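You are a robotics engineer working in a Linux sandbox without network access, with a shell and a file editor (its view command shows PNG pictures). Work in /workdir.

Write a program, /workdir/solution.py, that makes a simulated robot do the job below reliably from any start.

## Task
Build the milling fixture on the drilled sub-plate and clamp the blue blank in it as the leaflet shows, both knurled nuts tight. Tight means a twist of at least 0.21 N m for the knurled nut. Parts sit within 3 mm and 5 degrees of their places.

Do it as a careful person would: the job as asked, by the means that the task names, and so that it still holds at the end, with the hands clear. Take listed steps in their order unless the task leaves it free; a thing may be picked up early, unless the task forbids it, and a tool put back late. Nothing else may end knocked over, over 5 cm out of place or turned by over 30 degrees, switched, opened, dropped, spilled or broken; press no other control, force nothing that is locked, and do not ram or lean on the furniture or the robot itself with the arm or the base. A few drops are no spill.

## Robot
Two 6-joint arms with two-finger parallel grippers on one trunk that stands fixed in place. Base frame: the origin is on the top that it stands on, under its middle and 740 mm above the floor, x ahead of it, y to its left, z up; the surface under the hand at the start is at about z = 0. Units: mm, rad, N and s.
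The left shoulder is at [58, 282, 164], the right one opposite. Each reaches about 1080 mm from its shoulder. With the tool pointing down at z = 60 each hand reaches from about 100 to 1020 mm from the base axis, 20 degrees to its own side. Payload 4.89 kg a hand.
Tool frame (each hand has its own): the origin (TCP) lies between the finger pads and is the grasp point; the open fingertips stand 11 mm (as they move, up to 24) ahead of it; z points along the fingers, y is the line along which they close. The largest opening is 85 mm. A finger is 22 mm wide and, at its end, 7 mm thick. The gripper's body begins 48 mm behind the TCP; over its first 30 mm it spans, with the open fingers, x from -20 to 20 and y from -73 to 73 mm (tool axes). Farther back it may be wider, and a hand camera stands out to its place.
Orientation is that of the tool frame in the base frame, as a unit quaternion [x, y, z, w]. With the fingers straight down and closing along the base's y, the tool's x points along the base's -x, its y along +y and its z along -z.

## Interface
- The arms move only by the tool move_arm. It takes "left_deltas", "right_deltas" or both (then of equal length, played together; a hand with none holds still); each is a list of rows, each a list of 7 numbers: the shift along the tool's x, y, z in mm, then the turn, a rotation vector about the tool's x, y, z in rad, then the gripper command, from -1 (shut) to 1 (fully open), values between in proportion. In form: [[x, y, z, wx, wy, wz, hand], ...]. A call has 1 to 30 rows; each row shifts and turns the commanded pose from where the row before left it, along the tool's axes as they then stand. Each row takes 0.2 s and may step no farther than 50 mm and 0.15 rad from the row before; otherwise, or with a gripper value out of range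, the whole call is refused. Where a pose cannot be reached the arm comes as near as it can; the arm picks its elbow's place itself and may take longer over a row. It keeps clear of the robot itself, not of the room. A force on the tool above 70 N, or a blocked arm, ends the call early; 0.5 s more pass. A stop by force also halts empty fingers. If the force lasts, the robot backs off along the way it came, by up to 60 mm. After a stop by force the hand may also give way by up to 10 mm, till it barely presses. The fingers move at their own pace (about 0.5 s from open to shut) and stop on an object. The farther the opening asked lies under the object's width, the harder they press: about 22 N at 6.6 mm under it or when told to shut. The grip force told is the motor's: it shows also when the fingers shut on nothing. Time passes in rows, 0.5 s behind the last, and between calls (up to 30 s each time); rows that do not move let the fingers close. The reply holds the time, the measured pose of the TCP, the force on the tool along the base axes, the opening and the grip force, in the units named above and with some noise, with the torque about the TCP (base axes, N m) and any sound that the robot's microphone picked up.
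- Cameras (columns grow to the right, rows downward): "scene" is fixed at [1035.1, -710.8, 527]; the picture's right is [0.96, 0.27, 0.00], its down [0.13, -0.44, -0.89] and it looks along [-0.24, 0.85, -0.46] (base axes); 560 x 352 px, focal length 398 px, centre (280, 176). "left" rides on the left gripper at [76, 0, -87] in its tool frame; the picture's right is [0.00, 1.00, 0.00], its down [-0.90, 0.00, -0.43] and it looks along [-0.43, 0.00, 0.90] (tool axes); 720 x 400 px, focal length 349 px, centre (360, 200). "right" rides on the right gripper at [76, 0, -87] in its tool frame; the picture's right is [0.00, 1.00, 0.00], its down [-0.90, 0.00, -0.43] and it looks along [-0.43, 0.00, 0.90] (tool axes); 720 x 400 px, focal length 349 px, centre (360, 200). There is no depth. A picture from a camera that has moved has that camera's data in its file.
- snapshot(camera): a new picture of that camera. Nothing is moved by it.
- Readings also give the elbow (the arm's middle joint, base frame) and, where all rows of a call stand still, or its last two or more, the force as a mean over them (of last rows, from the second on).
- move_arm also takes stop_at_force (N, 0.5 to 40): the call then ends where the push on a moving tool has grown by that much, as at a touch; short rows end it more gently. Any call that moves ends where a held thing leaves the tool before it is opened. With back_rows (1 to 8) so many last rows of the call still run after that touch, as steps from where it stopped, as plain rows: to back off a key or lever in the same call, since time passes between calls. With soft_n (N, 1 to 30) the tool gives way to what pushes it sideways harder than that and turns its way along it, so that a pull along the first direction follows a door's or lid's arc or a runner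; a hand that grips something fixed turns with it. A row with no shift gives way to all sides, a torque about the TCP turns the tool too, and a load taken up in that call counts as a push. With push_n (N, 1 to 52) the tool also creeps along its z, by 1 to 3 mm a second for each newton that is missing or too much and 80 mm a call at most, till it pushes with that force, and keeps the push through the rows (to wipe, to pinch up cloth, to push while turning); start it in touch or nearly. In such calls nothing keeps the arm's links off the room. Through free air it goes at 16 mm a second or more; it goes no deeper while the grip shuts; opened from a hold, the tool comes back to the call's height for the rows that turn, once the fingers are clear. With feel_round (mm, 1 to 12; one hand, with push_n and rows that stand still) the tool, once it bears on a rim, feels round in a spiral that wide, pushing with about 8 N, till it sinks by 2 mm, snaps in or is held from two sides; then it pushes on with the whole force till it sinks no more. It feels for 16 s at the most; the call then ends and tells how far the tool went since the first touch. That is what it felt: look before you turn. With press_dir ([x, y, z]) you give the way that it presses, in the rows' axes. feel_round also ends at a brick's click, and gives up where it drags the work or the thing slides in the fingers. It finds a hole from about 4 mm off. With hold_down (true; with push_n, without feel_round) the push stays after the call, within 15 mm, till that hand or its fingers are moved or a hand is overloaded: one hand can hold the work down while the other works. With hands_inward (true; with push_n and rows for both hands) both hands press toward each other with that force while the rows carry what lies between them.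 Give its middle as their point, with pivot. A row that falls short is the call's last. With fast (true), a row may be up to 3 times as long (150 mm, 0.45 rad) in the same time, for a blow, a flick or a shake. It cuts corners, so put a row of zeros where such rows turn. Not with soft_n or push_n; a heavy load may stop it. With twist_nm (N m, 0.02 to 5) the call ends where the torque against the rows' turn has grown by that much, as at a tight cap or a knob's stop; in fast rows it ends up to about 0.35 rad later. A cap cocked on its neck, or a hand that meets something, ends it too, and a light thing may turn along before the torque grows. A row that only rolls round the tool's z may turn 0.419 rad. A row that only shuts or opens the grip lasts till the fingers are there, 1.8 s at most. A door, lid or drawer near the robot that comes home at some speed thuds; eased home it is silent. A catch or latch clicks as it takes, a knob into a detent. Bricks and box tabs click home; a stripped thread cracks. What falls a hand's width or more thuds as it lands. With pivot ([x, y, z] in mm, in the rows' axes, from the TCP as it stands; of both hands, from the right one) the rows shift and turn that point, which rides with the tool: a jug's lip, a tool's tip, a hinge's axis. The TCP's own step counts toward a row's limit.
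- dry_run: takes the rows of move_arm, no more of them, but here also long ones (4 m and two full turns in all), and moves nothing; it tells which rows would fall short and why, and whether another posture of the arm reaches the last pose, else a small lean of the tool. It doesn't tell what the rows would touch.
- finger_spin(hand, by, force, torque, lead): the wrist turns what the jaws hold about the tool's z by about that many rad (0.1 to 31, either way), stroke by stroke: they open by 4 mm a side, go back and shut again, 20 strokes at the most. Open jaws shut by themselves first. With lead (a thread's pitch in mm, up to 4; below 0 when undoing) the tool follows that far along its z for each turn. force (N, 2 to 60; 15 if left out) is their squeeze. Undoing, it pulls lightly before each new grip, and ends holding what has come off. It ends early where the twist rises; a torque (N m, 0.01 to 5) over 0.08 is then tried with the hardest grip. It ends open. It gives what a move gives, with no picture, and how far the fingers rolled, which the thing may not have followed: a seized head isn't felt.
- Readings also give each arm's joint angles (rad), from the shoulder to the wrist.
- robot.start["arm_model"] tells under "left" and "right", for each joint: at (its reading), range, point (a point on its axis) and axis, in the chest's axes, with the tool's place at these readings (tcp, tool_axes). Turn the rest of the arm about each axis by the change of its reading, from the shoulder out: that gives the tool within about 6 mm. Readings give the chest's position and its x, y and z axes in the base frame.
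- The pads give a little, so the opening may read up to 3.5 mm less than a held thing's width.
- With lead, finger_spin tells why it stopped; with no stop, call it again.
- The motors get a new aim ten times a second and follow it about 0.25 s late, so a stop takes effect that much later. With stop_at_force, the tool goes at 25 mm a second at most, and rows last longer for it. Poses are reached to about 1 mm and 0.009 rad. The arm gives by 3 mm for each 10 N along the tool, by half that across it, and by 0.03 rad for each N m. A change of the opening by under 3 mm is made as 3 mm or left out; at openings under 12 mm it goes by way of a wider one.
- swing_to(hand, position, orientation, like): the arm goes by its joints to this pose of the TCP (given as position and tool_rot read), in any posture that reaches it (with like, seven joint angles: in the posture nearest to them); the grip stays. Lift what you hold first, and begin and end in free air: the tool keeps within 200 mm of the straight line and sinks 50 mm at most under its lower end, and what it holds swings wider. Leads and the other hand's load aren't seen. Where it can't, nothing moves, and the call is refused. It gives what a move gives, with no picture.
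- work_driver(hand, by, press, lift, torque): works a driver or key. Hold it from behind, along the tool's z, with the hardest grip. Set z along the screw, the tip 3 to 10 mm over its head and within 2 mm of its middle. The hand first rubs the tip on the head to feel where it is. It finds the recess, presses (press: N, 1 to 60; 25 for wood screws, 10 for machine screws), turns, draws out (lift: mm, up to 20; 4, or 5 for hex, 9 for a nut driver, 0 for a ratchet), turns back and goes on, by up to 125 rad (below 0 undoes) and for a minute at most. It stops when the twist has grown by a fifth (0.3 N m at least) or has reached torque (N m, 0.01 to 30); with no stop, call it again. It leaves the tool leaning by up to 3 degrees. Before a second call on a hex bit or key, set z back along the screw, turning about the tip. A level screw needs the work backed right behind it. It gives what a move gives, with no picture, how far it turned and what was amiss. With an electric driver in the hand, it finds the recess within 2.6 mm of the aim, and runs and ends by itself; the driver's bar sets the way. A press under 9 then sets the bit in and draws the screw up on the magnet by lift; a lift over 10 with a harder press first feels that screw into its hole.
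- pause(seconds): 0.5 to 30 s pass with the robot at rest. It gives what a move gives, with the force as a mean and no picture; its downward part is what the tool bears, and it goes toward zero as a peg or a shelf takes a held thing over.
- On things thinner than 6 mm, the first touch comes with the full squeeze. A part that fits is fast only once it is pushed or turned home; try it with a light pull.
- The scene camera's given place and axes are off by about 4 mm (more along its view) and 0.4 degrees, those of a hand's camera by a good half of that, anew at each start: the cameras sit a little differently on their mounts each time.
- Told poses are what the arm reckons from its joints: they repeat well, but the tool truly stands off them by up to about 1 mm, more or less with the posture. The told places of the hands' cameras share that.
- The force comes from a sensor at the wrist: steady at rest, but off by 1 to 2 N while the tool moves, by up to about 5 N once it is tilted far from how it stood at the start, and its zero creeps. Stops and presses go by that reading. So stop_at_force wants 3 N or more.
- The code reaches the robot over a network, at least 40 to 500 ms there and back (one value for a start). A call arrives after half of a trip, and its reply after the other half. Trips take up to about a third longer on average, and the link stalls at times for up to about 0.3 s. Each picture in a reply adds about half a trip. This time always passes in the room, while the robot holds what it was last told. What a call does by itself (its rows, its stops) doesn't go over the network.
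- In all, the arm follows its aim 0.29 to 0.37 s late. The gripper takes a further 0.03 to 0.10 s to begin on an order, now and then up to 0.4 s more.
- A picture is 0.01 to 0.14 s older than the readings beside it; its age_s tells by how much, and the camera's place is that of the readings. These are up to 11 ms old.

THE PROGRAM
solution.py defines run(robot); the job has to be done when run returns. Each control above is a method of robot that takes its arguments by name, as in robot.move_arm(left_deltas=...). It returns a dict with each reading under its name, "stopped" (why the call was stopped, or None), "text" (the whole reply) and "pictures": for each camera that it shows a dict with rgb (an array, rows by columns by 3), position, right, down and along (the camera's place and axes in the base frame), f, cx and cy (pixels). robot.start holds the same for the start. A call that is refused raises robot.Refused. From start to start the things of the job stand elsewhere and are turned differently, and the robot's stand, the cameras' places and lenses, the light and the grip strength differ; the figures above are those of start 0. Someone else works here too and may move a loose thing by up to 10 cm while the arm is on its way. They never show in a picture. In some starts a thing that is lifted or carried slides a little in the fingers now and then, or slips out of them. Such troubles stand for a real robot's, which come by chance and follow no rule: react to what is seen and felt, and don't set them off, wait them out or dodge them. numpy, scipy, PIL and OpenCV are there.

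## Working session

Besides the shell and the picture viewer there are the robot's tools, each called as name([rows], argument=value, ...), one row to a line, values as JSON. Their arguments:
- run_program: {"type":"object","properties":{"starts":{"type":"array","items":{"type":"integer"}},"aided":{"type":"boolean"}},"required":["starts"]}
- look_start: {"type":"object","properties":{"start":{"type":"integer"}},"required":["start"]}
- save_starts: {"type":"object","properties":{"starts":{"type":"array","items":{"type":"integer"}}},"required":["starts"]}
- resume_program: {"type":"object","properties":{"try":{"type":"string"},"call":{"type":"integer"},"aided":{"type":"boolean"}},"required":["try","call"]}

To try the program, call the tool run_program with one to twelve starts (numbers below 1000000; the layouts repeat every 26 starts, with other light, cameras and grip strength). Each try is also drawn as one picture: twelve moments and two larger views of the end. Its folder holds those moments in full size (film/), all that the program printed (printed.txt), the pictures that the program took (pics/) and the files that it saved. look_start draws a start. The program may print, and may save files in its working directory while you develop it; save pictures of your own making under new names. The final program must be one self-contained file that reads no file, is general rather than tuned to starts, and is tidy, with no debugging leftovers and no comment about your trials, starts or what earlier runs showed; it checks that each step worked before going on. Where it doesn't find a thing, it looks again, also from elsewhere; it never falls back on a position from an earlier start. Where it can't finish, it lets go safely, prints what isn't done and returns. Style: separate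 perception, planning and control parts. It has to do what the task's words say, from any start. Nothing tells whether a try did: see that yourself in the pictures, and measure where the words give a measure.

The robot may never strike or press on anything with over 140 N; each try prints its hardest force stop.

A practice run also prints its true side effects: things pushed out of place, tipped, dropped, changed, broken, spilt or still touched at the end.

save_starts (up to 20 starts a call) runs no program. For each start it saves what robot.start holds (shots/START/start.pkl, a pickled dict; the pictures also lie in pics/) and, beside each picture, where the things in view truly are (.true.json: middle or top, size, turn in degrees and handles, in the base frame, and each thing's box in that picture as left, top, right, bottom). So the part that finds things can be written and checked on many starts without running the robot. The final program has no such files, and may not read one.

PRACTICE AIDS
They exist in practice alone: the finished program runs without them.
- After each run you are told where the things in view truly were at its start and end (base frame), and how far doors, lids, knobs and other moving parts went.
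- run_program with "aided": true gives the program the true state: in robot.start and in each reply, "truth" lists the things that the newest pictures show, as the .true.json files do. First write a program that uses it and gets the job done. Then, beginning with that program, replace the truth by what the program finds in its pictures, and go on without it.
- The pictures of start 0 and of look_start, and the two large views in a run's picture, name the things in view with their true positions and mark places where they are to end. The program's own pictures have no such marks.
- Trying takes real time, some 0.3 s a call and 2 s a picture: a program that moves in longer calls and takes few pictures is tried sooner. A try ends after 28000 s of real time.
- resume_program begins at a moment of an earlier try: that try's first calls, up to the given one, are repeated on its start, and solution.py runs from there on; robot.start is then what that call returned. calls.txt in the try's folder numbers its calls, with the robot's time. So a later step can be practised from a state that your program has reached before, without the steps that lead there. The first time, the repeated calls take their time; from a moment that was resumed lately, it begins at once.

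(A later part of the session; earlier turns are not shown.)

View /workdir/pics/m.png

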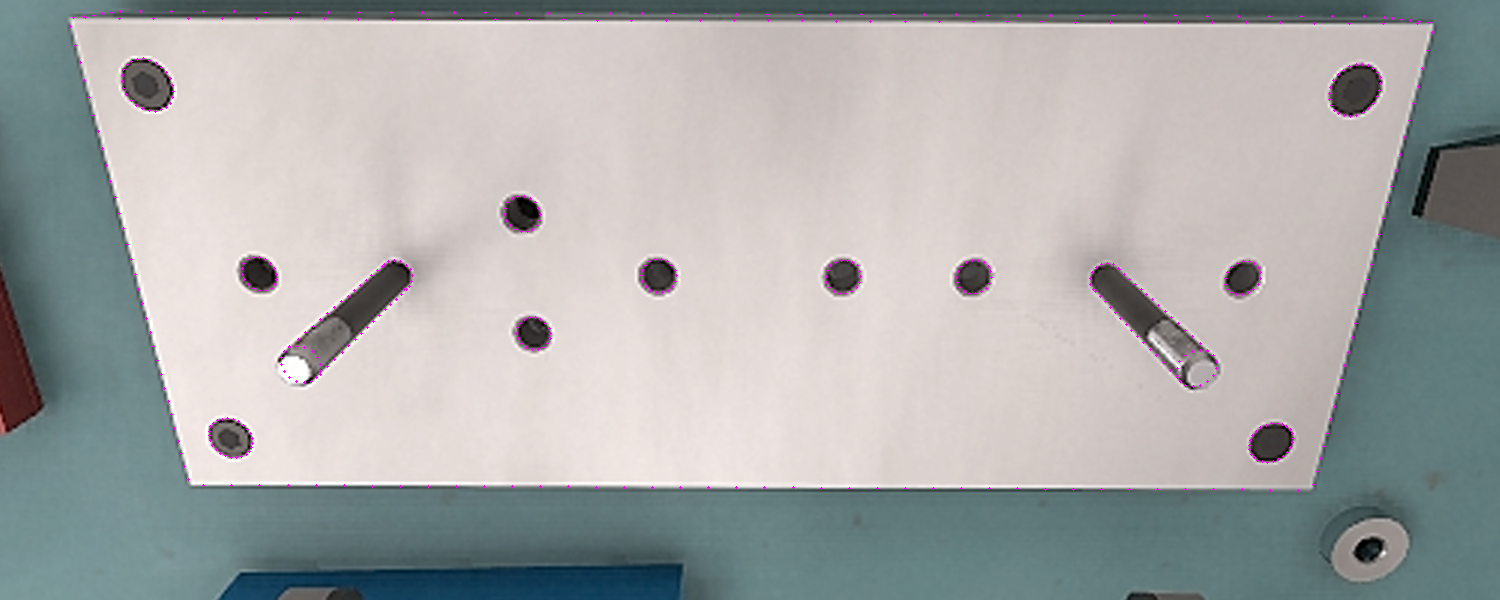

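```bash
cd /workdir && ls -la . src dev runs shots && cat src/a_geometry.py
```

```text
.:
total 44
drwxr-xr-x  8 agent agent 4096 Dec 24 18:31 .
drwxr-xr-x 22 root  root  4096 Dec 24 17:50 ..
drwxr-xr-x  2 agent agent 4096 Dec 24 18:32 dev
drwxr-xr-x  2 agent agent 4096 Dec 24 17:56 pics
drwxr-xr-x 24 agent agent 4096 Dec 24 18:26 runs
drwxr-xr-x 14 agent agent 4096 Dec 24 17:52 shots
-rw-r--r--  1 agent agent 3752 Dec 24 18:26 solution.py
drwxr-xr-x  2 agent agent 4096 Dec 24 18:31 src
drwxr-xr-x  3 agent agent 4096 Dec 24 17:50 start0
-rw-r--r--  1 agent agent  724 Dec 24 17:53 tab.py

dev:
total 52
drwxr-xr-x 2 agent agent 4096 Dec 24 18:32 .
drwxr-xr-x 8 agent agent 4096 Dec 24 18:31 ..
-rw-r--r-- 1 agent agent 2697 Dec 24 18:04 base.py
-rw-r--r-- 1 agent agent 1256 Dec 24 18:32 cal.pkl
-rw-r--r-- 1 agent agent  977 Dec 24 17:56 geo.py
-rw-r--r-- 1 agent agent 1262 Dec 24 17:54 kin.py
-rw-r--r-- 1 agent agent 1645 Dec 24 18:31 lib.py
-rw-r--r-- 1 agent agent  620 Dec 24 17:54 t1.py
-rw-r--r-- 1 agent agent  974 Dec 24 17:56 t2.py
-rw-r--r-- 1 agent agent 1079 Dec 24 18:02 t3.py
-rw-r--r-- 1 agent agent  840 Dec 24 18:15 t4.py
-rw-r--r-- 1 agent agent 1519 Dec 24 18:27 t5.py
-rw-r--r-- 1 agent agent  660 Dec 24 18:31 t6.py

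runs:
total 96
drwxr-xr-x 24 agent agent 4096 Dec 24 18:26 .
drwxr-xr-x  8 agent agent 4096 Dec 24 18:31 ..
drwxr-xr-x  3 agent agent 4096 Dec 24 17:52 002_start1
drwxr-xr-x  4 agent agent 4096 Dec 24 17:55 003_start0
drwxr-xr-x  4 agent agent 4096 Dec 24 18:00 004_start27
drwxr-xr-x  4 agent agent 4096 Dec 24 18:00 004_start28
drwxr-xr-x  4 agent agent 4096 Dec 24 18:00 004_start29
drwxr-xr-x  4 agent agent 4096 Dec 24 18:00 004_start30
drwxr-xr-x  4 agent agent 4096 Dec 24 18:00 004_start32
drwxr-xr-x  4 agent agent 4096 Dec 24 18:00 004_start33
drwxr-xr-x  4 agent agent 4096 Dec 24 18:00 004_start34
drwxr-xr-x  4 agent agent 4096 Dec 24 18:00 004_start35
drwxr-xr-x  4 agent agent 4096 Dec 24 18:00 004_start36
drwxr-xr-x  3 agent agent 4096 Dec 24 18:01 005_start29
drwxr-xr-x  4 agent agent 4096 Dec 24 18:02 006_start34
drwxr-xr-x  4 agent agent 4096 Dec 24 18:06 007_start0
drwxr-xr-x  4 agent agent 4096 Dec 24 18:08 008_start6
drwxr-xr-x  4 agent agent 4096 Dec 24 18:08 008_start8
drwxr-xr-x  4 agent agent 4096 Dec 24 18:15 009_start6
drwxr-xr-x  4 agent agent 4096 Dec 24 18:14 009_start8
drwxr-xr-x  4 agent agent 4096 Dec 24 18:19 010_start6
drwxr-xr-x  4 agent agent 4096 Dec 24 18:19 010_start8
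drwxr-xr-x  4 agent agent 4096 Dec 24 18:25 011_start10
drwxr-xr-x  4 agent agent 4096 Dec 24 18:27 012_start6

shots:
total 56
drwxr-xr-x 14 agent agent 4096 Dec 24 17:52 .
drwxr-xr-x  8 agent agent 4096 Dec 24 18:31 ..
drwxr-xr-x  3 agent agent 4096 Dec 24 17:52 0
drwxr-xr-x  3 agent agent 4096 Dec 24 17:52 1
drwxr-xr-x  3 agent agent 4096 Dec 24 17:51 10
drwxr-xr-x  3 agent agent 4096 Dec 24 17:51 12
drwxr-xr-x  3 agent agent 4096 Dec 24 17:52 2
drwxr-xr-x  3 agent agent 4096 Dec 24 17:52 3
drwxr-xr-x  3 agent agent 4096 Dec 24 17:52 4
drwxr-xr-x  3 agent agent 4096 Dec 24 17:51 5
drwxr-xr-x  3 agent agent 4096 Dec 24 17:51 6
drwxr-xr-x  3 agent agent 4096 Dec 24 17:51 7
drwxr-xr-x  3 agent agent 4096 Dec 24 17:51 8
drwxr-xr-x  3 agent agent 4096 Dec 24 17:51 9

src:
total 32
drwxr-xr-x 2 agent agent  4096 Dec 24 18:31 .
drwxr-xr-x 8 agent agent  4096 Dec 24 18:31 ..
-rw-r--r-- 1 agent agent 11341 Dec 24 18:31 a_geometry.py
-rw-r--r-- 1 agent agent 12166 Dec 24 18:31 b_perception.py
"""Builds the milling fixture on the sub-plate and clamps the blank in it.

The file has five parts: geometry (shapes of the parts), perception (finding them in the hand
cameras' pictures), planning (reach and clearance), control (guarded motions) and the job itself.
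Lengths are in mm, angles in rad, forces in N; poses are 4 x 4 matrices in the base frame.
"""
import itertools
from dataclasses import dataclass, field

import cv2
import numpy as np
from scipy.optimize import least_squares
from scipy.spatial import ConvexHull
from scipy.spatial.transform import Rotation

# ======================================================================================
# Geometry
# ======================================================================================

UP = np.array([0.0, 0.0, 1.0])
TOOL_DOWN = np.diag([-1.0, 1.0, -1.0])
deg = np.radians


def unit(v):
    return v / np.maximum(np.linalg.norm(v, axis=-1, keepdims=True), 1e-9)


def wrap(angle):
    return (angle + np.pi) % (2 * np.pi) - np.pi


def turn(vector):
    return Rotation.from_rotvec(np.asarray(vector, float)).as_matrix()


def turn_vector(matrix):
    return Rotation.from_matrix(matrix).as_rotvec()


def pose(position=(0, 0, 0), rotation=None):
    result = np.eye(4)
    result[:3, 3] = position
    if rotation is not None:
        result[:3, :3] = rotation
    return result


def flat_pose(x, y, z=0.0, yaw=0.0):
    return pose((x, y, z), turn((0, 0, yaw)))


def shifted(frame, shift):
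    """The pose moved along the base axes."""
    return pose(frame[:3, 3] + shift, frame[:3, :3])


def inverse(frame):
    return pose(-frame[:3, :3].T @ frame[:3, 3], frame[:3, :3].T)


def apply(frame, points):
    return np.asarray(points, float) @ frame[:3, :3].T + frame[:3, 3]


def yaw_of(frame):
    return np.arctan2(frame[1, 0], frame[0, 0])


def apart(a, b):
    """Horizontal distance of two poses."""
    return float(np.linalg.norm(a[:2, 3] - b[:2, 3]))


def align(a, b):
    """The smallest rotation that takes direction a to direction b."""
    axis = np.cross(a, b)
    return turn(unit(axis) * np.arctan2(np.linalg.norm(axis), a @ b))


class Round:
    """An upright cylinder or cone, from radius r at z0 to r_top at z1."""

    def __init__(self, r, z0, z1, r_top=None, at=(0.0, 0.0), rims=(True, True)):
        self.r, self.z0, self.z1 = r, z0, z1
        self.r_top = r if r_top is None else r_top
        self.at, self.rims = np.array(at, float), rims
        self.corners = np.array([(at[0] + a * r, at[1] + b * r, z)
                                 for a in (-1, 1) for b in (-1, 1) for z in (z0, z1)])

    def distance(self, points):
        side = np.linalg.norm(points[..., :2] - self.at, axis=-1) - max(self.r, self.r_top)
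        end = np.maximum(self.z0 - points[..., 2], points[..., 2] - self.z1)
        return np.hypot(np.maximum(side, 0), np.maximum(end, 0)) + np.minimum(np.maximum(side, end), 0)

    def hides(self, eye, points, grow):
        ray, start = points - eye, eye[:2] - self.at
        a, b = (ray[:, :2] ** 2).sum(1) + 1e-9, ray[:, :2] @ start
        square = b * b - a * (start @ start - (min(self.r, self.r_top) + grow) ** 2)
        root = np.sqrt(np.maximum(square, 0))
        ends = (np.array([[self.z0 - grow], [self.z1 + grow]]) - eye[2]) / (ray[:, 2] + 1e-9)
        enter = np.maximum((-b - root) / a, ends.min(0))
        leave = np.minimum((-b + root) / a, ends.max(0))
        return (square > 0) & (np.maximum(enter, 0) < np.minimum(leave, 1))

    def edges(self, eye, step):
        found = [circle(*self.at, z, r, step)
                 for z, r, drawn in zip((self.z0, self.z1), (self.r, self.r_top), self.rims) if drawn]
        toward = eye[:2] - self.at
        spread = np.arccos(min(1.0, self.r / max(np.linalg.norm(toward), 1e-6)))
        for sign in (-1, 1):
            angle = np.arctan2(toward[1], toward[0]) + sign * spread
            way = np.array([np.cos(angle), np.sin(angle)])
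            found.append(segment((*(self.at + way * self.r), self.z0),
                                 (*(self.at + way * self.r_top), self.z1), step))
        return found


class Block:
    """The convex hull of some corners."""

    BEVELS = unit(np.array([v for v in itertools.product((-2, -1, 0, 1, 2), repeat=3)
                            if max(map(abs, v)) == 2], float))

    def __init__(self, corners, drawn=True):
        self.corners = np.array(corners, float)
        hull = ConvexHull(self.corners)
        self.faces = np.unique(hull.equations.round(6), axis=0)
        self.normals = np.vstack([self.faces[:, :3], self.BEVELS])
        self.support = (self.corners @ self.normals.T).max(0)
        on_face = np.abs(self.corners @ self.faces[:, :3].T + self.faces[:, 3]) < 0.01
        pairs = itertools.combinations(range(len(self.corners)), 2) if drawn else ()
        self.lines = [self.corners[[i, j]] for i, j in pairs if (on_face[i] & on_face[j]).sum() >= 2]

    def distance(self, points):
        return (points @ self.normals.T - self.support).max(-1)

    def hides(self, eye, points, grow):
        height = self.faces[:, :3] @ eye + self.faces[:, 3] - grow
        rate = (points - eye) @ self.faces[:, :3].T + 1e-9
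        crossing = -height / rate
        enter = np.where(rate < 0, crossing, 0).max(1)
        leave = np.where(rate > 0, crossing, 1).min(1)
        return np.maximum(enter, 0) < np.minimum(leave, 1)

    def edges(self, eye, step):
        return [segment(a, b, step) for a, b in self.lines]


def box(half_x, half_y, z0, z1, drawn=True):
    return Block(list(itertools.product((-half_x, half_x), (-half_y, half_y), (z0, z1))), drawn)


def circle(x, y, z, r, step):
    angle = np.linspace(0, 2 * np.pi, max(16, int(2 * np.pi * r / step)), endpoint=False)
    cos, sin, zero = np.cos(angle), np.sin(angle), np.zeros_like(angle)
    return np.stack([x + r * cos, y + r * sin, z + zero, -sin, cos, zero], 1)


def segment(a, b, step):
    a, b = np.array(a, float), np.array(b, float)
    count = int(np.clip(np.linalg.norm(b - a) / step, 1, 40))
    share = (np.arange(count)[:, None] + 0.5) / count
    return np.hstack([a + share * (b - a), np.tile(unit(b - a), (count, 1))])


class Shape:
    """Convex solids, with the rims of holes as (x, y, z, radius)."""

    def __init__(self, solids, holes=(), step=1.5):
        self.solids, self.holes, self.step = solids, holes, step
        corners = np.vstack([solid.corners for solid in solids])
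        self.low, self.high = corners.min(0), corners.max(0)
        self.middle = (self.low + self.high) / 2
        self.radius = np.linalg.norm(self.high - self.low) / 2

    def distance(self, points):
        return np.min([solid.distance(points) for solid in self.solids], axis=0)

    def hides(self, eye, points, grow):
        return np.any([solid.hides(eye, points, grow) for solid in self.solids], axis=0)

    def outline(self, eye):
        """Points and tangents (n x 6) of the edges that show from the eye."""
        edges = [edge for solid in self.solids for edge in solid.edges(eye, self.step)]
        edges = np.vstack(edges + [circle(*hole, 1.5) for hole in self.holes])
        return edges[~self.hides(eye, edges[:, :3] + 1.5 * unit(eye - edges[:, :3]), -0.25)]


# The sub-plate's frame: origin on the table, x along its length toward the single rest button.
PLATE_TOP, STUD_TOP, RACK_TOP, SHANK = 24.0, 90.0, 18.0, 12.0
BUTTON_HOLES = [(58.0, 0.0), (-58.0, 16.0), (-58.0, -16.0)]
PIN_HOLES = [(24.0, 0.0), (-24.0, 0.0)]
POST_HOLES = [(128.0, 0.0), (-128.0, 0.0)]
STUDS = [(92.0, 0.0), (-92.0, 0.0)]
SCREWS = [(x, y) for x in (-145.0, 145.0) for y in (-47.0, 47.0)]
STRAP_STUD_HOLE, STRAP_HEEL_HOLE = 5.0, -31.0
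STAND_TOP = np.array([-57.0, 0.0, 265.0])
STAND_FOOT = np.array([96.5, 0.0, 0.0])
STAND_HALF_WIDTH = 210.0


def peg(*solids):
    """A part whose origin is the shoulder above its shank."""
    return Shape([Round(3.9, -SHANK + 1, 0, rims=(True, False)), *solids])


def across(points, half_width):
    return [(x, sign * half_width, z) for x, z in points for sign in (-1, 1)]


# Loose parts have their origin in the middle of their underside; a strap's nose points along x.
SHAPES = {
    "plate": Shape([box(160, 62, 0, PLATE_TOP)] + [Round(4, PLATE_TOP, STUD_TOP - 3, at=at) for at in STUDS],
                   [(*at, PLATE_TOP - 0.7, 4.5) for at in BUTTON_HOLES + PIN_HOLES + POST_HOLES]
                   + [(*at, PLATE_TOP + 0.2, 6.0) for at in SCREWS], step=4),
    "rack": Shape([box(92, 45, 0, RACK_TOP)], step=4),
    "button": peg(Round(8, 0, 12)),
    "pin": peg(Round(8, 0, 10), Round(5, 10, 24, rims=(True, False)), Round(5, 24, 28, 3.5, rims=(False, True))),
    "post": peg(Round(10, 0, 36), Round(3, 36, 43)),
    "blank": Shape([box(72, 27, 0, 24)], [(*at, 23.5, 5.7) for at in PIN_HOLES], step=3),
    "strap": Shape([Block(across([(-43, 0), (-43, 12), (23, 0), (23, 12)], 13) + across([(43, 0), (43, 5)], 9))],
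                   [(STRAP_STUD_HOLE, 0, 11.7, 5.5), (STRAP_HEEL_HOLE, 0, 11.7, 4.5)], step=2),
    "washer": Shape([Round(11.5, 0, 8)], [(0, 0, 7.7, 4.7)]),
    "nut": Shape([Round(15, 0, 18)], [(0, 0, 17.7, 4.2)]),
    "stand": Shape([Block(across([(96.5, 0), (-57, 265), (-59.5, 263.5), (93, 0)], STAND_HALF_WIDTH)),
                    box(96.5, STAND_HALF_WIDTH, 0, 3),
                    Block(across([(90, 0), (-90, 0), (-40, 228)], 135), drawn=False)], step=10),
}
PEGS = ("button", "pin", "post")
WIDTHS = {"button": 16.0, "pin": 16.0, "post": 20.0, "blank": 54.0, "strap": 26.0, "washer": 23.0, "nut": 30.0}


@dataclass(eq=False)
class Body:
    """A thing in the room, where it was last seen."""
    kind: str
    pose: np.ndarray
    shape: Shape = field(default=None, repr=False)

    def __post_init__(self):
        self.shape = self.shape or SHAPES[self.kind]

    def distance(self, points):
        return self.shape.distance(apply(inverse(self.pose), points))


def fingertip(gap):
    """How far the fingertips stand ahead of the TCP; the linkage carries them forward as they shut."""
    return np.sqrt(57.5 ** 2 - (gap / 2 - 5.7) ** 2) - 33.0


def finger_spheres(gap):
    """Both fingers as spheres (x, y, z, radius) in the tool frame."""
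    half, tip = gap / 2, fingertip(gap)
    one = [(x, half + y, tip, 0) for x in (-11, 0, 11) for y in (0, 7)]
    one += [(x, half + 3.7, tip - z, 3.7) for x in (-7.4, -2.5, 2.5, 7.4) for z in (3.7, 9, 15, 21, 27, 33)]
    one += [(x, half + 7, tip - z, 6.5) for x in (-4.5, 4.5) for z in (12, 20, 28, 36)]
    one += [(x, half + 24, tip - 50, 10) for x in (-5, 5)]
    for share in (0.0, 0.3, 0.6):
        one += [(x, (half + 9) * (1 - share) + 13 * share, (tip - 46) * (1 - share) - 78 * share, 9)
                for x in (-11, 0, 11)]
    for share in (0.35, 0.7, 1.0):
        one.append((0, (half + 24) * (1 - share) + (55 + gap / 12) * share,
                    (tip - 50) * (1 - share) - (63 + gap / 3.6) * share, 14))
    one = np.array(one, float)
    return np.vstack([one, one * (1, -1, 1, 1)])


PALM_SPHERES = np.array([(0, -24, -74, 22), (0, 24, -74, 22), (0, 0, -68, 21), (0, 0, -120, 46),
                         (0, 0, -160, 44), (0, 0, -200, 44), (0, 0, -245, 48), (0, 0, -270, 44),
                         (80, -9, -92, 21), (80, 9, -92, 21), (55, 0, -108, 12),
                         (-46, -10, -98, 24), (-46, 10, -98, 24)], float)
```

```bash
cd /workdir && cat src/b_perception.py && cat dev/lib.py dev/base.py dev/kin.py dev/t6.py
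```

```text
# ======================================================================================
# Perception
# ======================================================================================

class View:
    """One picture, with its camera's pose (x right, y down, z along) and the hand that took it."""

    def __init__(self, picture, mount_error=np.eye(4), tool=None, gap=85.0):
        axes = np.stack([picture["right"], picture["down"], picture["along"]], 1)
        self.told = pose(picture["position"], Rotation.from_matrix(axes).as_matrix())
        self.camera = self.told @ mount_error
        self.f, self.centre = picture["f"], np.array([picture["cx"], picture["cy"]]) - 0.5
        self.rgb = cv2.GaussianBlur(picture["rgb"].astype(np.float32), (0, 0), 0.7)
        self.size = np.array(self.rgb.shape[1::-1])
        self.tool, self.gap = tool, gap

    @property
    def eye(self):
        return self.camera[:3, 3]

    def pixels(self, local):
        """Pixels of points given in the camera's frame."""
        return self.centre + self.f * local[..., :2] / np.maximum(local[..., 2:], 1.0)

    def project(self, points):
        return self.pixels(apply(inverse(self.camera), points))

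    def on_level(self, pixels, z):
        """Where the rays through these pixels meet a level plane."""
        flat = (np.asarray(pixels, float) - self.centre) / self.f
        rays = np.concatenate([flat, np.ones_like(flat[..., :1])], -1) @ self.camera[:3, :3].T
        return self.eye + rays * ((z - self.eye[2]) / np.minimum(rays[..., 2:], -1e-3))

    def sample(self, pixels, image=None):
        pixels = pixels.astype(np.float32)
        return cv2.remap(self.rgb if image is None else image, pixels[..., 0], pixels[..., 1],
                         cv2.INTER_LINEAR, borderMode=cv2.BORDER_REPLICATE)

    def hand_mask(self, margin=1.0):
        """The pixels that the fingers cover."""
        mask = np.zeros(self.rgb.shape[:2], np.uint8)
        if self.tool is not None:
            spheres = finger_spheres(self.gap)
            local = apply(inverse(self.camera) @ self.tool, spheres[:, :3])
            radii = self.f * (spheres[:, 3] + margin) * np.linalg.norm(local, axis=1) / local[:, 2] ** 2
            for (u, v), radius, depth in zip(self.pixels(local), radii, local[:, 2]):
                if depth > 20:
                    cv2.circle(mask, (round(u), round(v)), round(radius), 1, -1)
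        return mask > 0

    def shows(self, points, blockers=()):
        """Which points lie in the picture with neither a finger nor a body before them."""
        pixels = self.project(points)
        clear = np.all((pixels > 3) & (pixels < self.size - 4), axis=1)
        if self.tool is not None:
            spheres = finger_spheres(self.gap)
            centres = apply(self.tool, spheres[:, :3]) - self.eye
            length = np.linalg.norm(points - self.eye, axis=1, keepdims=True)
            along = np.clip(((points - self.eye) / length) @ centres.T, 0, length)
            reach = ((points - self.eye) / length) @ centres.T
            square = (centres ** 2).sum(1) - 2 * along * reach + along ** 2
            clear &= np.all(square > (spheres[:, 3] + 1.3) ** 2, axis=1)
        for body in blockers:
            back = inverse(body.pose)
            lifted = points + 3.0 * unit(self.eye - points)
            clear &= ~body.shape.hides(apply(back, self.eye), apply(back, lifted), 0.4)
        return clear & (points[:, 2] > -3)

    def visible_edges(self, shape, frame, blockers):
        edges = shape.outline(apply(inverse(frame), self.eye))
        return edges[self.shows(apply(frame, edges[:, :3]), blockers)] if len(edges) else edges

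    def edge_pixels(self, edges, to_camera):
        """Pixels of edge points, and the edges' normals in the picture."""
        pixels = self.pixels(apply(to_camera, edges[:, :3]))
        tangents = unit(self.pixels(apply(to_camera, edges[:, :3] + 0.2 * edges[:, 3:])) - pixels)
        return pixels, tangents[:, ::-1] * (1, -1)

    def contrast(self, pixels, normals):
        """How strongly the colour changes along the normals, relative to the brightness there."""
        before, after = self.sample(pixels - 0.8 * normals), self.sample(pixels + 0.8 * normals)
        return np.linalg.norm(after - before, axis=-1) / ((after + before).mean(-1) / 2 + 45)


EDGE_CONTRAST = 0.10


def edge_support(contrast):
    return contrast ** 2 / (contrast ** 2 + EDGE_CONTRAST ** 2)


def nearest_edges(view, pixels, normals, reach):
    """Offset of the best edge within reach along each normal, and how sure that edge is."""
    offsets = np.arange(-reach - 0.5, reach + 0.6, 0.5)
    contrast = view.contrast(pixels[:, None] + offsets[None, :, None] * normals[:, None], normals[:, None])
    left, middle, right = contrast[:, :-2], contrast[:, 1:-1], contrast[:, 2:]
    merit = np.sqrt(middle) * ((middle >= left) & (middle > right)) * np.exp(-(offsets[1:-1] / reach) ** 2)
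    rows, best = np.arange(len(pixels)), merit.argmax(1)
    left, middle, right = left[rows, best], middle[rows, best], right[rows, best]
    fine = 0.25 * (right - left) / np.maximum(2 * middle - left - right, 1e-6)
    return offsets[1:-1][best] + np.clip(fine, -0.5, 0.5), edge_support(middle) * (merit[rows, best] > 0)


def fit_edges(views, edges, to_camera, spread, reaches=(4, 3, 2, 2, 1.5)):
    """Fits parameters, zero at first, so that each view's edges lie on edges of its picture.

    to_camera(parameters, view) places the edges before the camera; spread is the parameters'
    standard deviation before the fit. Returns the parameters and the share of edges matched.
    """
    spread = np.asarray(spread, float)
    values, quality = np.zeros(len(spread)), 0.0
    pairs = [(view, part) for view, part in zip(views, edges) if len(part)]
    for reach in reaches if pairs else ():
        slopes, offsets, weights = [], [], []
        for view, part in pairs:
            pixels, normals = view.edge_pixels(part, to_camera(values, view))
            offset, weight = nearest_edges(view, pixels, normals, reach)
            moved = [view.pixels(apply(to_camera(values + nudge, view), part[:, :3]))
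                     for nudge in np.diag(spread * 0.01)]
            slopes.append(np.stack([((m - pixels) * normals).sum(1) * 100 for m in moved], 1))
            offsets.append(offset)
            weights.append(weight)
        slope, offset, weight = np.vstack(slopes), np.concatenate(offsets), np.concatenate(weights)
        step = np.zeros(len(spread))
        for _ in range(5):
            trust = weight / (1 + ((offset - slope @ step) / (0.35 * reach)) ** 2)
            step = np.linalg.solve((slope.T * trust) @ slope + np.eye(len(spread)),
                                   (slope.T * trust) @ offset - values / spread)
        values = values + step * spread
        quality = float(np.mean(weight * np.exp(-0.5 * ((offset - slope @ step) / 0.8) ** 2)))
    return values, quality


def nudged(frame, values, axes=np.eye(3), about=None):
    """The pose shifted by values[:3] and turned by values[3:], both along the given axes."""
    about = frame[:3, 3] if about is None else about
    rotation = turn(axes @ values[3:])
    return pose(about + axes @ values[:3] + rotation @ (frame[:3, 3] - about), rotation @ frame[:3, :3])


def best_shift(view, shape, frame, blockers, shifts):
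    """The shift (of those given, base axes) that brings a shape's outline best onto edges."""
    edges = view.visible_edges(shape, frame, blockers)
    if len(edges) < 12:
        return frame, 0.0
    edges = edges[::1 + len(edges) // 120]
    _, normals = view.edge_pixels(edges, inverse(view.camera) @ frame)
    pixels = view.project(apply(frame, edges[:, :3])[None] + shifts[:, None])
    scores = edge_support(view.contrast(pixels, normals[None])).mean(1)
    return shifted(frame, shifts[scores.argmax()]), float(scores.max())


def grid(span, step, a=(1, 0, 0), b=(0, 1, 0)):
    ticks = np.arange(-round(span / step), round(span / step) + 1) * step
    return (ticks[:, None, None] * np.array(a) + ticks[None, :, None] * np.array(b)).reshape(-1, 3)


def refine(views, shape, frame, blockers, spread, axes=np.eye(3), about=None, reaches=(4, 3, 2, 2, 1.5)):
    """Fits a pose to the pictures; spread holds the uncertainty of its three shifts and turns."""
    edges = [view.visible_edges(shape, frame, blockers) for view in views]
    if sum(map(len, edges)) < 12:
        return frame, 0.0
    values, quality = fit_edges(views, edges, lambda v, view: inverse(view.camera) @ nudged(frame, v, axes, about),
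                                np.maximum(spread, 1e-6), reaches)
    return nudged(frame, values, axes, about), quality


def locate(view, kind, frame, blockers, span=5.0, yaw_span=0.0):
    """Finds a resting part close to where it is expected. Returns its pose and the fit's quality."""
    shape = SHAPES[kind]
    step = max(0.7, np.linalg.norm(frame[:3, 3] - view.eye) / view.f * 1.3)
    yaws = np.linspace(-yaw_span, yaw_span, 1 + 2 * int(yaw_span / deg(2)))
    tries = [best_shift(view, shape, nudged(frame, np.array([0, 0, 0, 0, 0, yaw])), blockers, grid(span, step))
             for yaw in yaws]
    frame = max(tries, key=lambda found: found[1])[0]
    return refine([view], shape, frame, blockers, (3, 3, 0.1, 0, 0, 0.05 if yaw_span else 0), reaches=(2.5, 2, 1.5))


def dark_spots(view):
    """Pixels of small round spots that are much darker than what surrounds them."""
    grey = view.rgb.mean(2)
    around = cv2.morphologyEx(grey, cv2.MORPH_CLOSE, np.ones((25, 25), np.uint8))
    count, _, stats, centres = cv2.connectedComponentsWithStats((grey < 0.62 * around).astype(np.uint8))
    width, height, area = stats[1:, 2], stats[1:, 3], stats[1:, 4]
    keep = (area > 12) & (area < 500) & (area > 0.55 * width * height) & (np.abs(np.log(width / height)) < 0.6)
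    return centres[1:][keep]


def find_plate(view):
    """The sub-plate's pose from its pattern of holes, or None."""
    pattern = np.array(BUTTON_HOLES + PIN_HOLES + POST_HOLES + SCREWS) @ (1, 1j)
    spots = view.on_level(dark_spots(view), PLATE_TOP)[:, :2] @ (1, 1j)
    best, most = None, 7.0
    for i, j in itertools.permutations(range(len(spots)), 2):
        for m, n in ((3, 6), (4, 5), (0, 4), (5, 6), (7, 10), (8, 9)):
            factor = (spots[j] - spots[i]) / (pattern[n] - pattern[m])
            if abs(abs(factor) - 1) < 0.035:
                origin = spots[i] - factor * pattern[m]
                miss = np.abs(origin + factor * pattern[:, None] - spots).min(1)
                matched = np.exp(-(miss / 4) ** 2).sum()
                if matched > most:
                    best, most = flat_pose(origin.real, origin.imag, 0, np.angle(factor)), matched
    return best


def calibrate(views, plate, blockers):
    """Finds how a hand's camera truly sits on its mount, from several views of the sub-plate.

    Returns that error as a pose in the camera's frame, the plate's pose and the fit's quality.
    """
    shape, spread = SHAPES["plate"], np.array([2.5] * 3 + [0.005] * 3 + [4, 4, 0.05, 1e-4, 1e-4, 0.02])
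    points, pixels = [], []
    for view in views:
        seen = locate(view, "plate", plate, blockers, span=9, yaw_span=deg(2))[0]
        seen = refine([view], shape, seen, blockers, (3, 3, 3, 0.005, 0.005, 0.01), reaches=(4, 4, 3, 2, 1.5))[0]
        points.append(view.visible_edges(shape, seen, blockers))
        pixels.append(view.project(apply(seen, points[-1][:, :3])))

    def to_camera(values, view):
        return inverse(view.told @ nudged(np.eye(4), values[:6])) @ nudged(plate, values[6:])

    def misfit(scaled):
        errors = [view.pixels(apply(to_camera(scaled * spread, view), edges[:, :3])) - wanted
                  for view, edges, wanted in zip(views, points, pixels)]
        return np.concatenate([error.ravel() * 0.3 for error in errors] + [scaled])

    rough = least_squares(misfit, np.zeros(12)).x * spread
    fine, quality = fit_edges(views, points, lambda v, view: to_camera(rough + v, view), spread / 2, (2, 1.5, 1.5))
    return nudged(np.eye(4), (rough + fine)[:6]), nudged(plate, (rough + fine)[6:]), quality
import glob,pickle,json,sys,time
for _f in sorted(glob.glob('/workdir/src/*.py')): exec(compile(open(_f).read(),_f,'exec'))
np.set_printoptions(precision=2,suppress=True,linewidth=200)
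MOUNT=pose((76,0,-87),Rotation.from_matrix(np.array([[0,1,0],[-.9026,0,-.4305],[-.4305,0,.9026]]).T).as_matrix())
def getview(path,err=np.eye(4),gap=85.0):
    if path.endswith('.pkl'):
        o=pickle.load(open(path,'rb')); pic=list(o['pictures'].values())[0]
    else:
        pic=json.load(open(path[:-4]+'.json')); pic['rgb']=cv2.imread(path)[...,::-1].copy(); o={}
    v=View(pic,err,None,gap); v.tool=v.told@inverse(MOUNT); v.raw=pic['rgb']; v.truth=o.get('truth'); return v
def overlay(view,items,blockers=(),zoom=4,half=60,centre=None,gamma=0.8):
    c=view.project(apply(items[0][1],SHAPES[items[0][0]].middle)) if centre is None else np.array(centre)
    hw,hh=(half,half) if np.isscalar(half) else half
    M=np.array([[zoom,0,(hw-c[0])*zoom],[0,zoom,(hh-c[1])*zoom]],float)
    im=cv2.warpAffine(((view.raw/255.)**gamma*255).astype(np.uint8),M,(int(2*hw*zoom),int(2*hh*zoom)),flags=cv2.INTER_CUBIC)
    for k,fr in items:
        e=view.visible_edges(SHAPES[k],fr,blockers)
        for p in view.project(apply(fr,e[:,:3]))*zoom+M[:,2]: cv2.circle(im,(round(p[0]),round(p[1])),1 if zoom>=2 else 0,(255,0,255),-1)
    return im
def sheet(ims,cols,path='/workdir/pics/m.png'):
    h=max(i.shape[0] for i in ims); w=max(i.shape[1] for i in ims); rows=-(-len(ims)//cols)
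    W=np.zeros((rows*h,cols*w,3),np.uint8)
    for k,i in enumerate(ims): W[(k//cols)*h:(k//cols)*h+i.shape[0],(k%cols)*w:(k%cols)*w+i.shape[1]]=i
    cv2.imwrite(path,W[...,::-1])
import numpy as np, pickle, json
from scipy.spatial.transform import Rotation as Rot
from PIL import Image
np.set_printoptions(precision=2,suppress=True)
DOWN=np.diag([-1.,1,-1])
def R_(yaw,tilt=0): return Rot.from_euler('z',yaw,degrees=True).as_matrix()@Rot.from_euler('y',-tilt,degrees=True).as_matrix()@DOWN
def G(w): return float(np.clip(w/42.5-1,-1,1))
LOG=open('log.txt','w')
def log(*a): print(*a,file=LOG,flush=True)
class Arm:
    def __init__(s,robot,side):
        s.r=robot; s.side=side; s.g=1.0; s.upd(robot.start); s.p=s.mp.copy(); s.R=s.mR.copy()
    def upd(s,o):
        s.o=o; s.mp=np.array(o[s.side+'_position'],float); s.mR=Rot.from_quat(o[s.side+'_tool_rot']).as_matrix()
        s.f=np.array(o[s.side+'_force']); s.gap=o[s.side+'_finger_gap']; s.tq=np.array(o[s.side+'_wrist_torque'])
    def rows(s,p,R,step=45,ang=0.14,g=None):
        p=np.array(p,float); rv=Rot.from_matrix(s.R.T@R).as_rotvec()
        n=max(1,int(np.ceil(max(np.linalg.norm(p-s.p)/step,np.linalg.norm(rv)/ang))))
        out=[];Rc=s.R
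        for i in range(n):
            out.append([*(Rc.T@((p-s.p)/n)),*(rv/n),s.g if g is None else g]); Rc=Rc@Rot.from_rotvec(rv/n).as_matrix()
        return [[float(v) for v in r] for r in out]
    def show(s,tag):
        o=s.o
        extra=[l for l in o['text'].split('\n') if not l.startswith(('left_','right_','t:','chest'))and 'joints allow' not in l]
        log(s.side[0],tag,'->',s.mp,'e',np.round(1000*Rot.from_matrix(s.mR@s.R.T).as_rotvec()),'f',s.f,'tq',s.tq,'gap',s.gap,o[s.side+'_finger_force'],'t',o['t'],*extra)
    def go(s,p=None,R=None,g=None,step=45,hold=0,quiet=False,**kw):
        R=s.R if R is None else R; p=s.p if p is None else p
        if g is not None: s.g=g
        rows=s.rows(p,R,step)+[[0,0,0,0,0,0,s.g]]*hold
        for i in range(0,len(rows),30):
            o=s.r.move_arm(**{s.side+'_deltas':rows[i:i+30]},**kw); s.upd(o)
            if o['stopped']: break
        s.p=np.array(p,float); s.R=R
        if not quiet: s.show(f'go {s.p} {kw or ""}')
        if o['stopped'] or 'push_n' in kw: s.p=s.mp.copy(); s.R=s.mR.copy()
        return o
    def rel(s,d,**kw): return s.go(s.p+np.array(d,float),**kw)
    def exact(s,p,R=None,**kw):
        R=s.R if R is None else R
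        s.go(p,R,hold=2,quiet=True,**kw); s.p=s.mp.copy(); s.R=s.mR.copy(); s.go(p,R,hold=2)
    def snap(s,name,cam=None):
        cam=cam or s.side
        o=s.r.snapshot(camera=cam); pickle.dump(o,open(name+'.pkl','wb')); Image.fromarray(o['pictures'][cam]['rgb']).save(name+'.png'); return o
def truth(o,name):
    t=o.get('truth'); t=t['things'] if isinstance(t,dict) else t
    log([(x['centre'],x['yaw'],x['tilt']) for x in t if name in x['name']])
import numpy as np, pickle
from scipy.spatial.transform import Rotation as Rot
class Kin:
    def __init__(s, start, side):
        m=start['arm_model'][side]
        s.idx=[0,1,3,4,5,6]
        s.at=np.array(m['at'])[s.idx]; s.rng=np.array(m['range'])[s.idx]
        c=np.array(start['chest position'])
        s.pt=np.array(m['point'])[s.idx]+c; ax=np.array(m['axis'])[s.idx]; s.ax=ax/np.linalg.norm(ax,axis=1)[:,None]
        s.tcp=np.array(m['tcp'])+c; s.R=np.array(m['tool_axes']).T
    def fk(s,q):
        R=np.eye(3); t=np.zeros(3); P=[];A=[]
        for i in range(6):
            p=R@s.pt[i]+t; a=R@s.ax[i]; P.append(p);A.append(a)
            r=Rot.from_rotvec(a*(q[i]-s.at[i])).as_matrix()
            R=r@R; t=r@(t-p)+p
        return R@s.tcp+t, R@s.R, np.array(P), np.array(A)
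    def ik(s,p,R,q=None):
        q=(s.at if q is None else q).copy()
        for it in range(80):
            p0,R0,P,A=s.fk(q)
            e=np.r_[(p-p0)/300, Rot.from_matrix(R@R0.T).as_rotvec()]
            if np.linalg.norm(e)<1e-4: return q,True
            J=np.r_[np.cross(A,p0-P).T/300,A.T]
            d=J.T@np.linalg.solve(J@J.T+1e-4*np.eye(6),e)
            d*=min(1,0.3/np.abs(d).max())
            q=np.clip(q+d,s.rng[:,0],s.rng[:,1])
        return q,False
exec(open('/workdir/dev/lib.py').read())
cal={}
for s in (27,28,30,32,33,35,36):
    vs=[getview(f'runs/004_start{s}/s{k}.pkl') for k in (4,5,6,7)]
    t=time.time(); P=find_plate(vs[0]); E,P2,q=calibrate(vs,P,[]); cal[s]=E
    print(s,P[:3,3],np.degrees(yaw_of(P)).round(2),'|',E[:3,3],np.degrees(turn_vector(E[:3,:3])),P2[:3,3],np.degrees(yaw_of(P2)).round(2),round(q,2),round(time.time()-t,1))
    out=[]
    for v in vs:
        v.camera=v.told@E; f,q=refine([v],SHAPES['plate'],P2,[],(2,2,2,0,0,.01)); out+=[f[:3,3]-P2[:3,3]]
    print('     ',*out)
pickle.dump(cal,open('dev/cal.pkl','wb'))
sheet([overlay(vs[1],[('plate',P2)],zoom=3,half=(250,100))],1)
```

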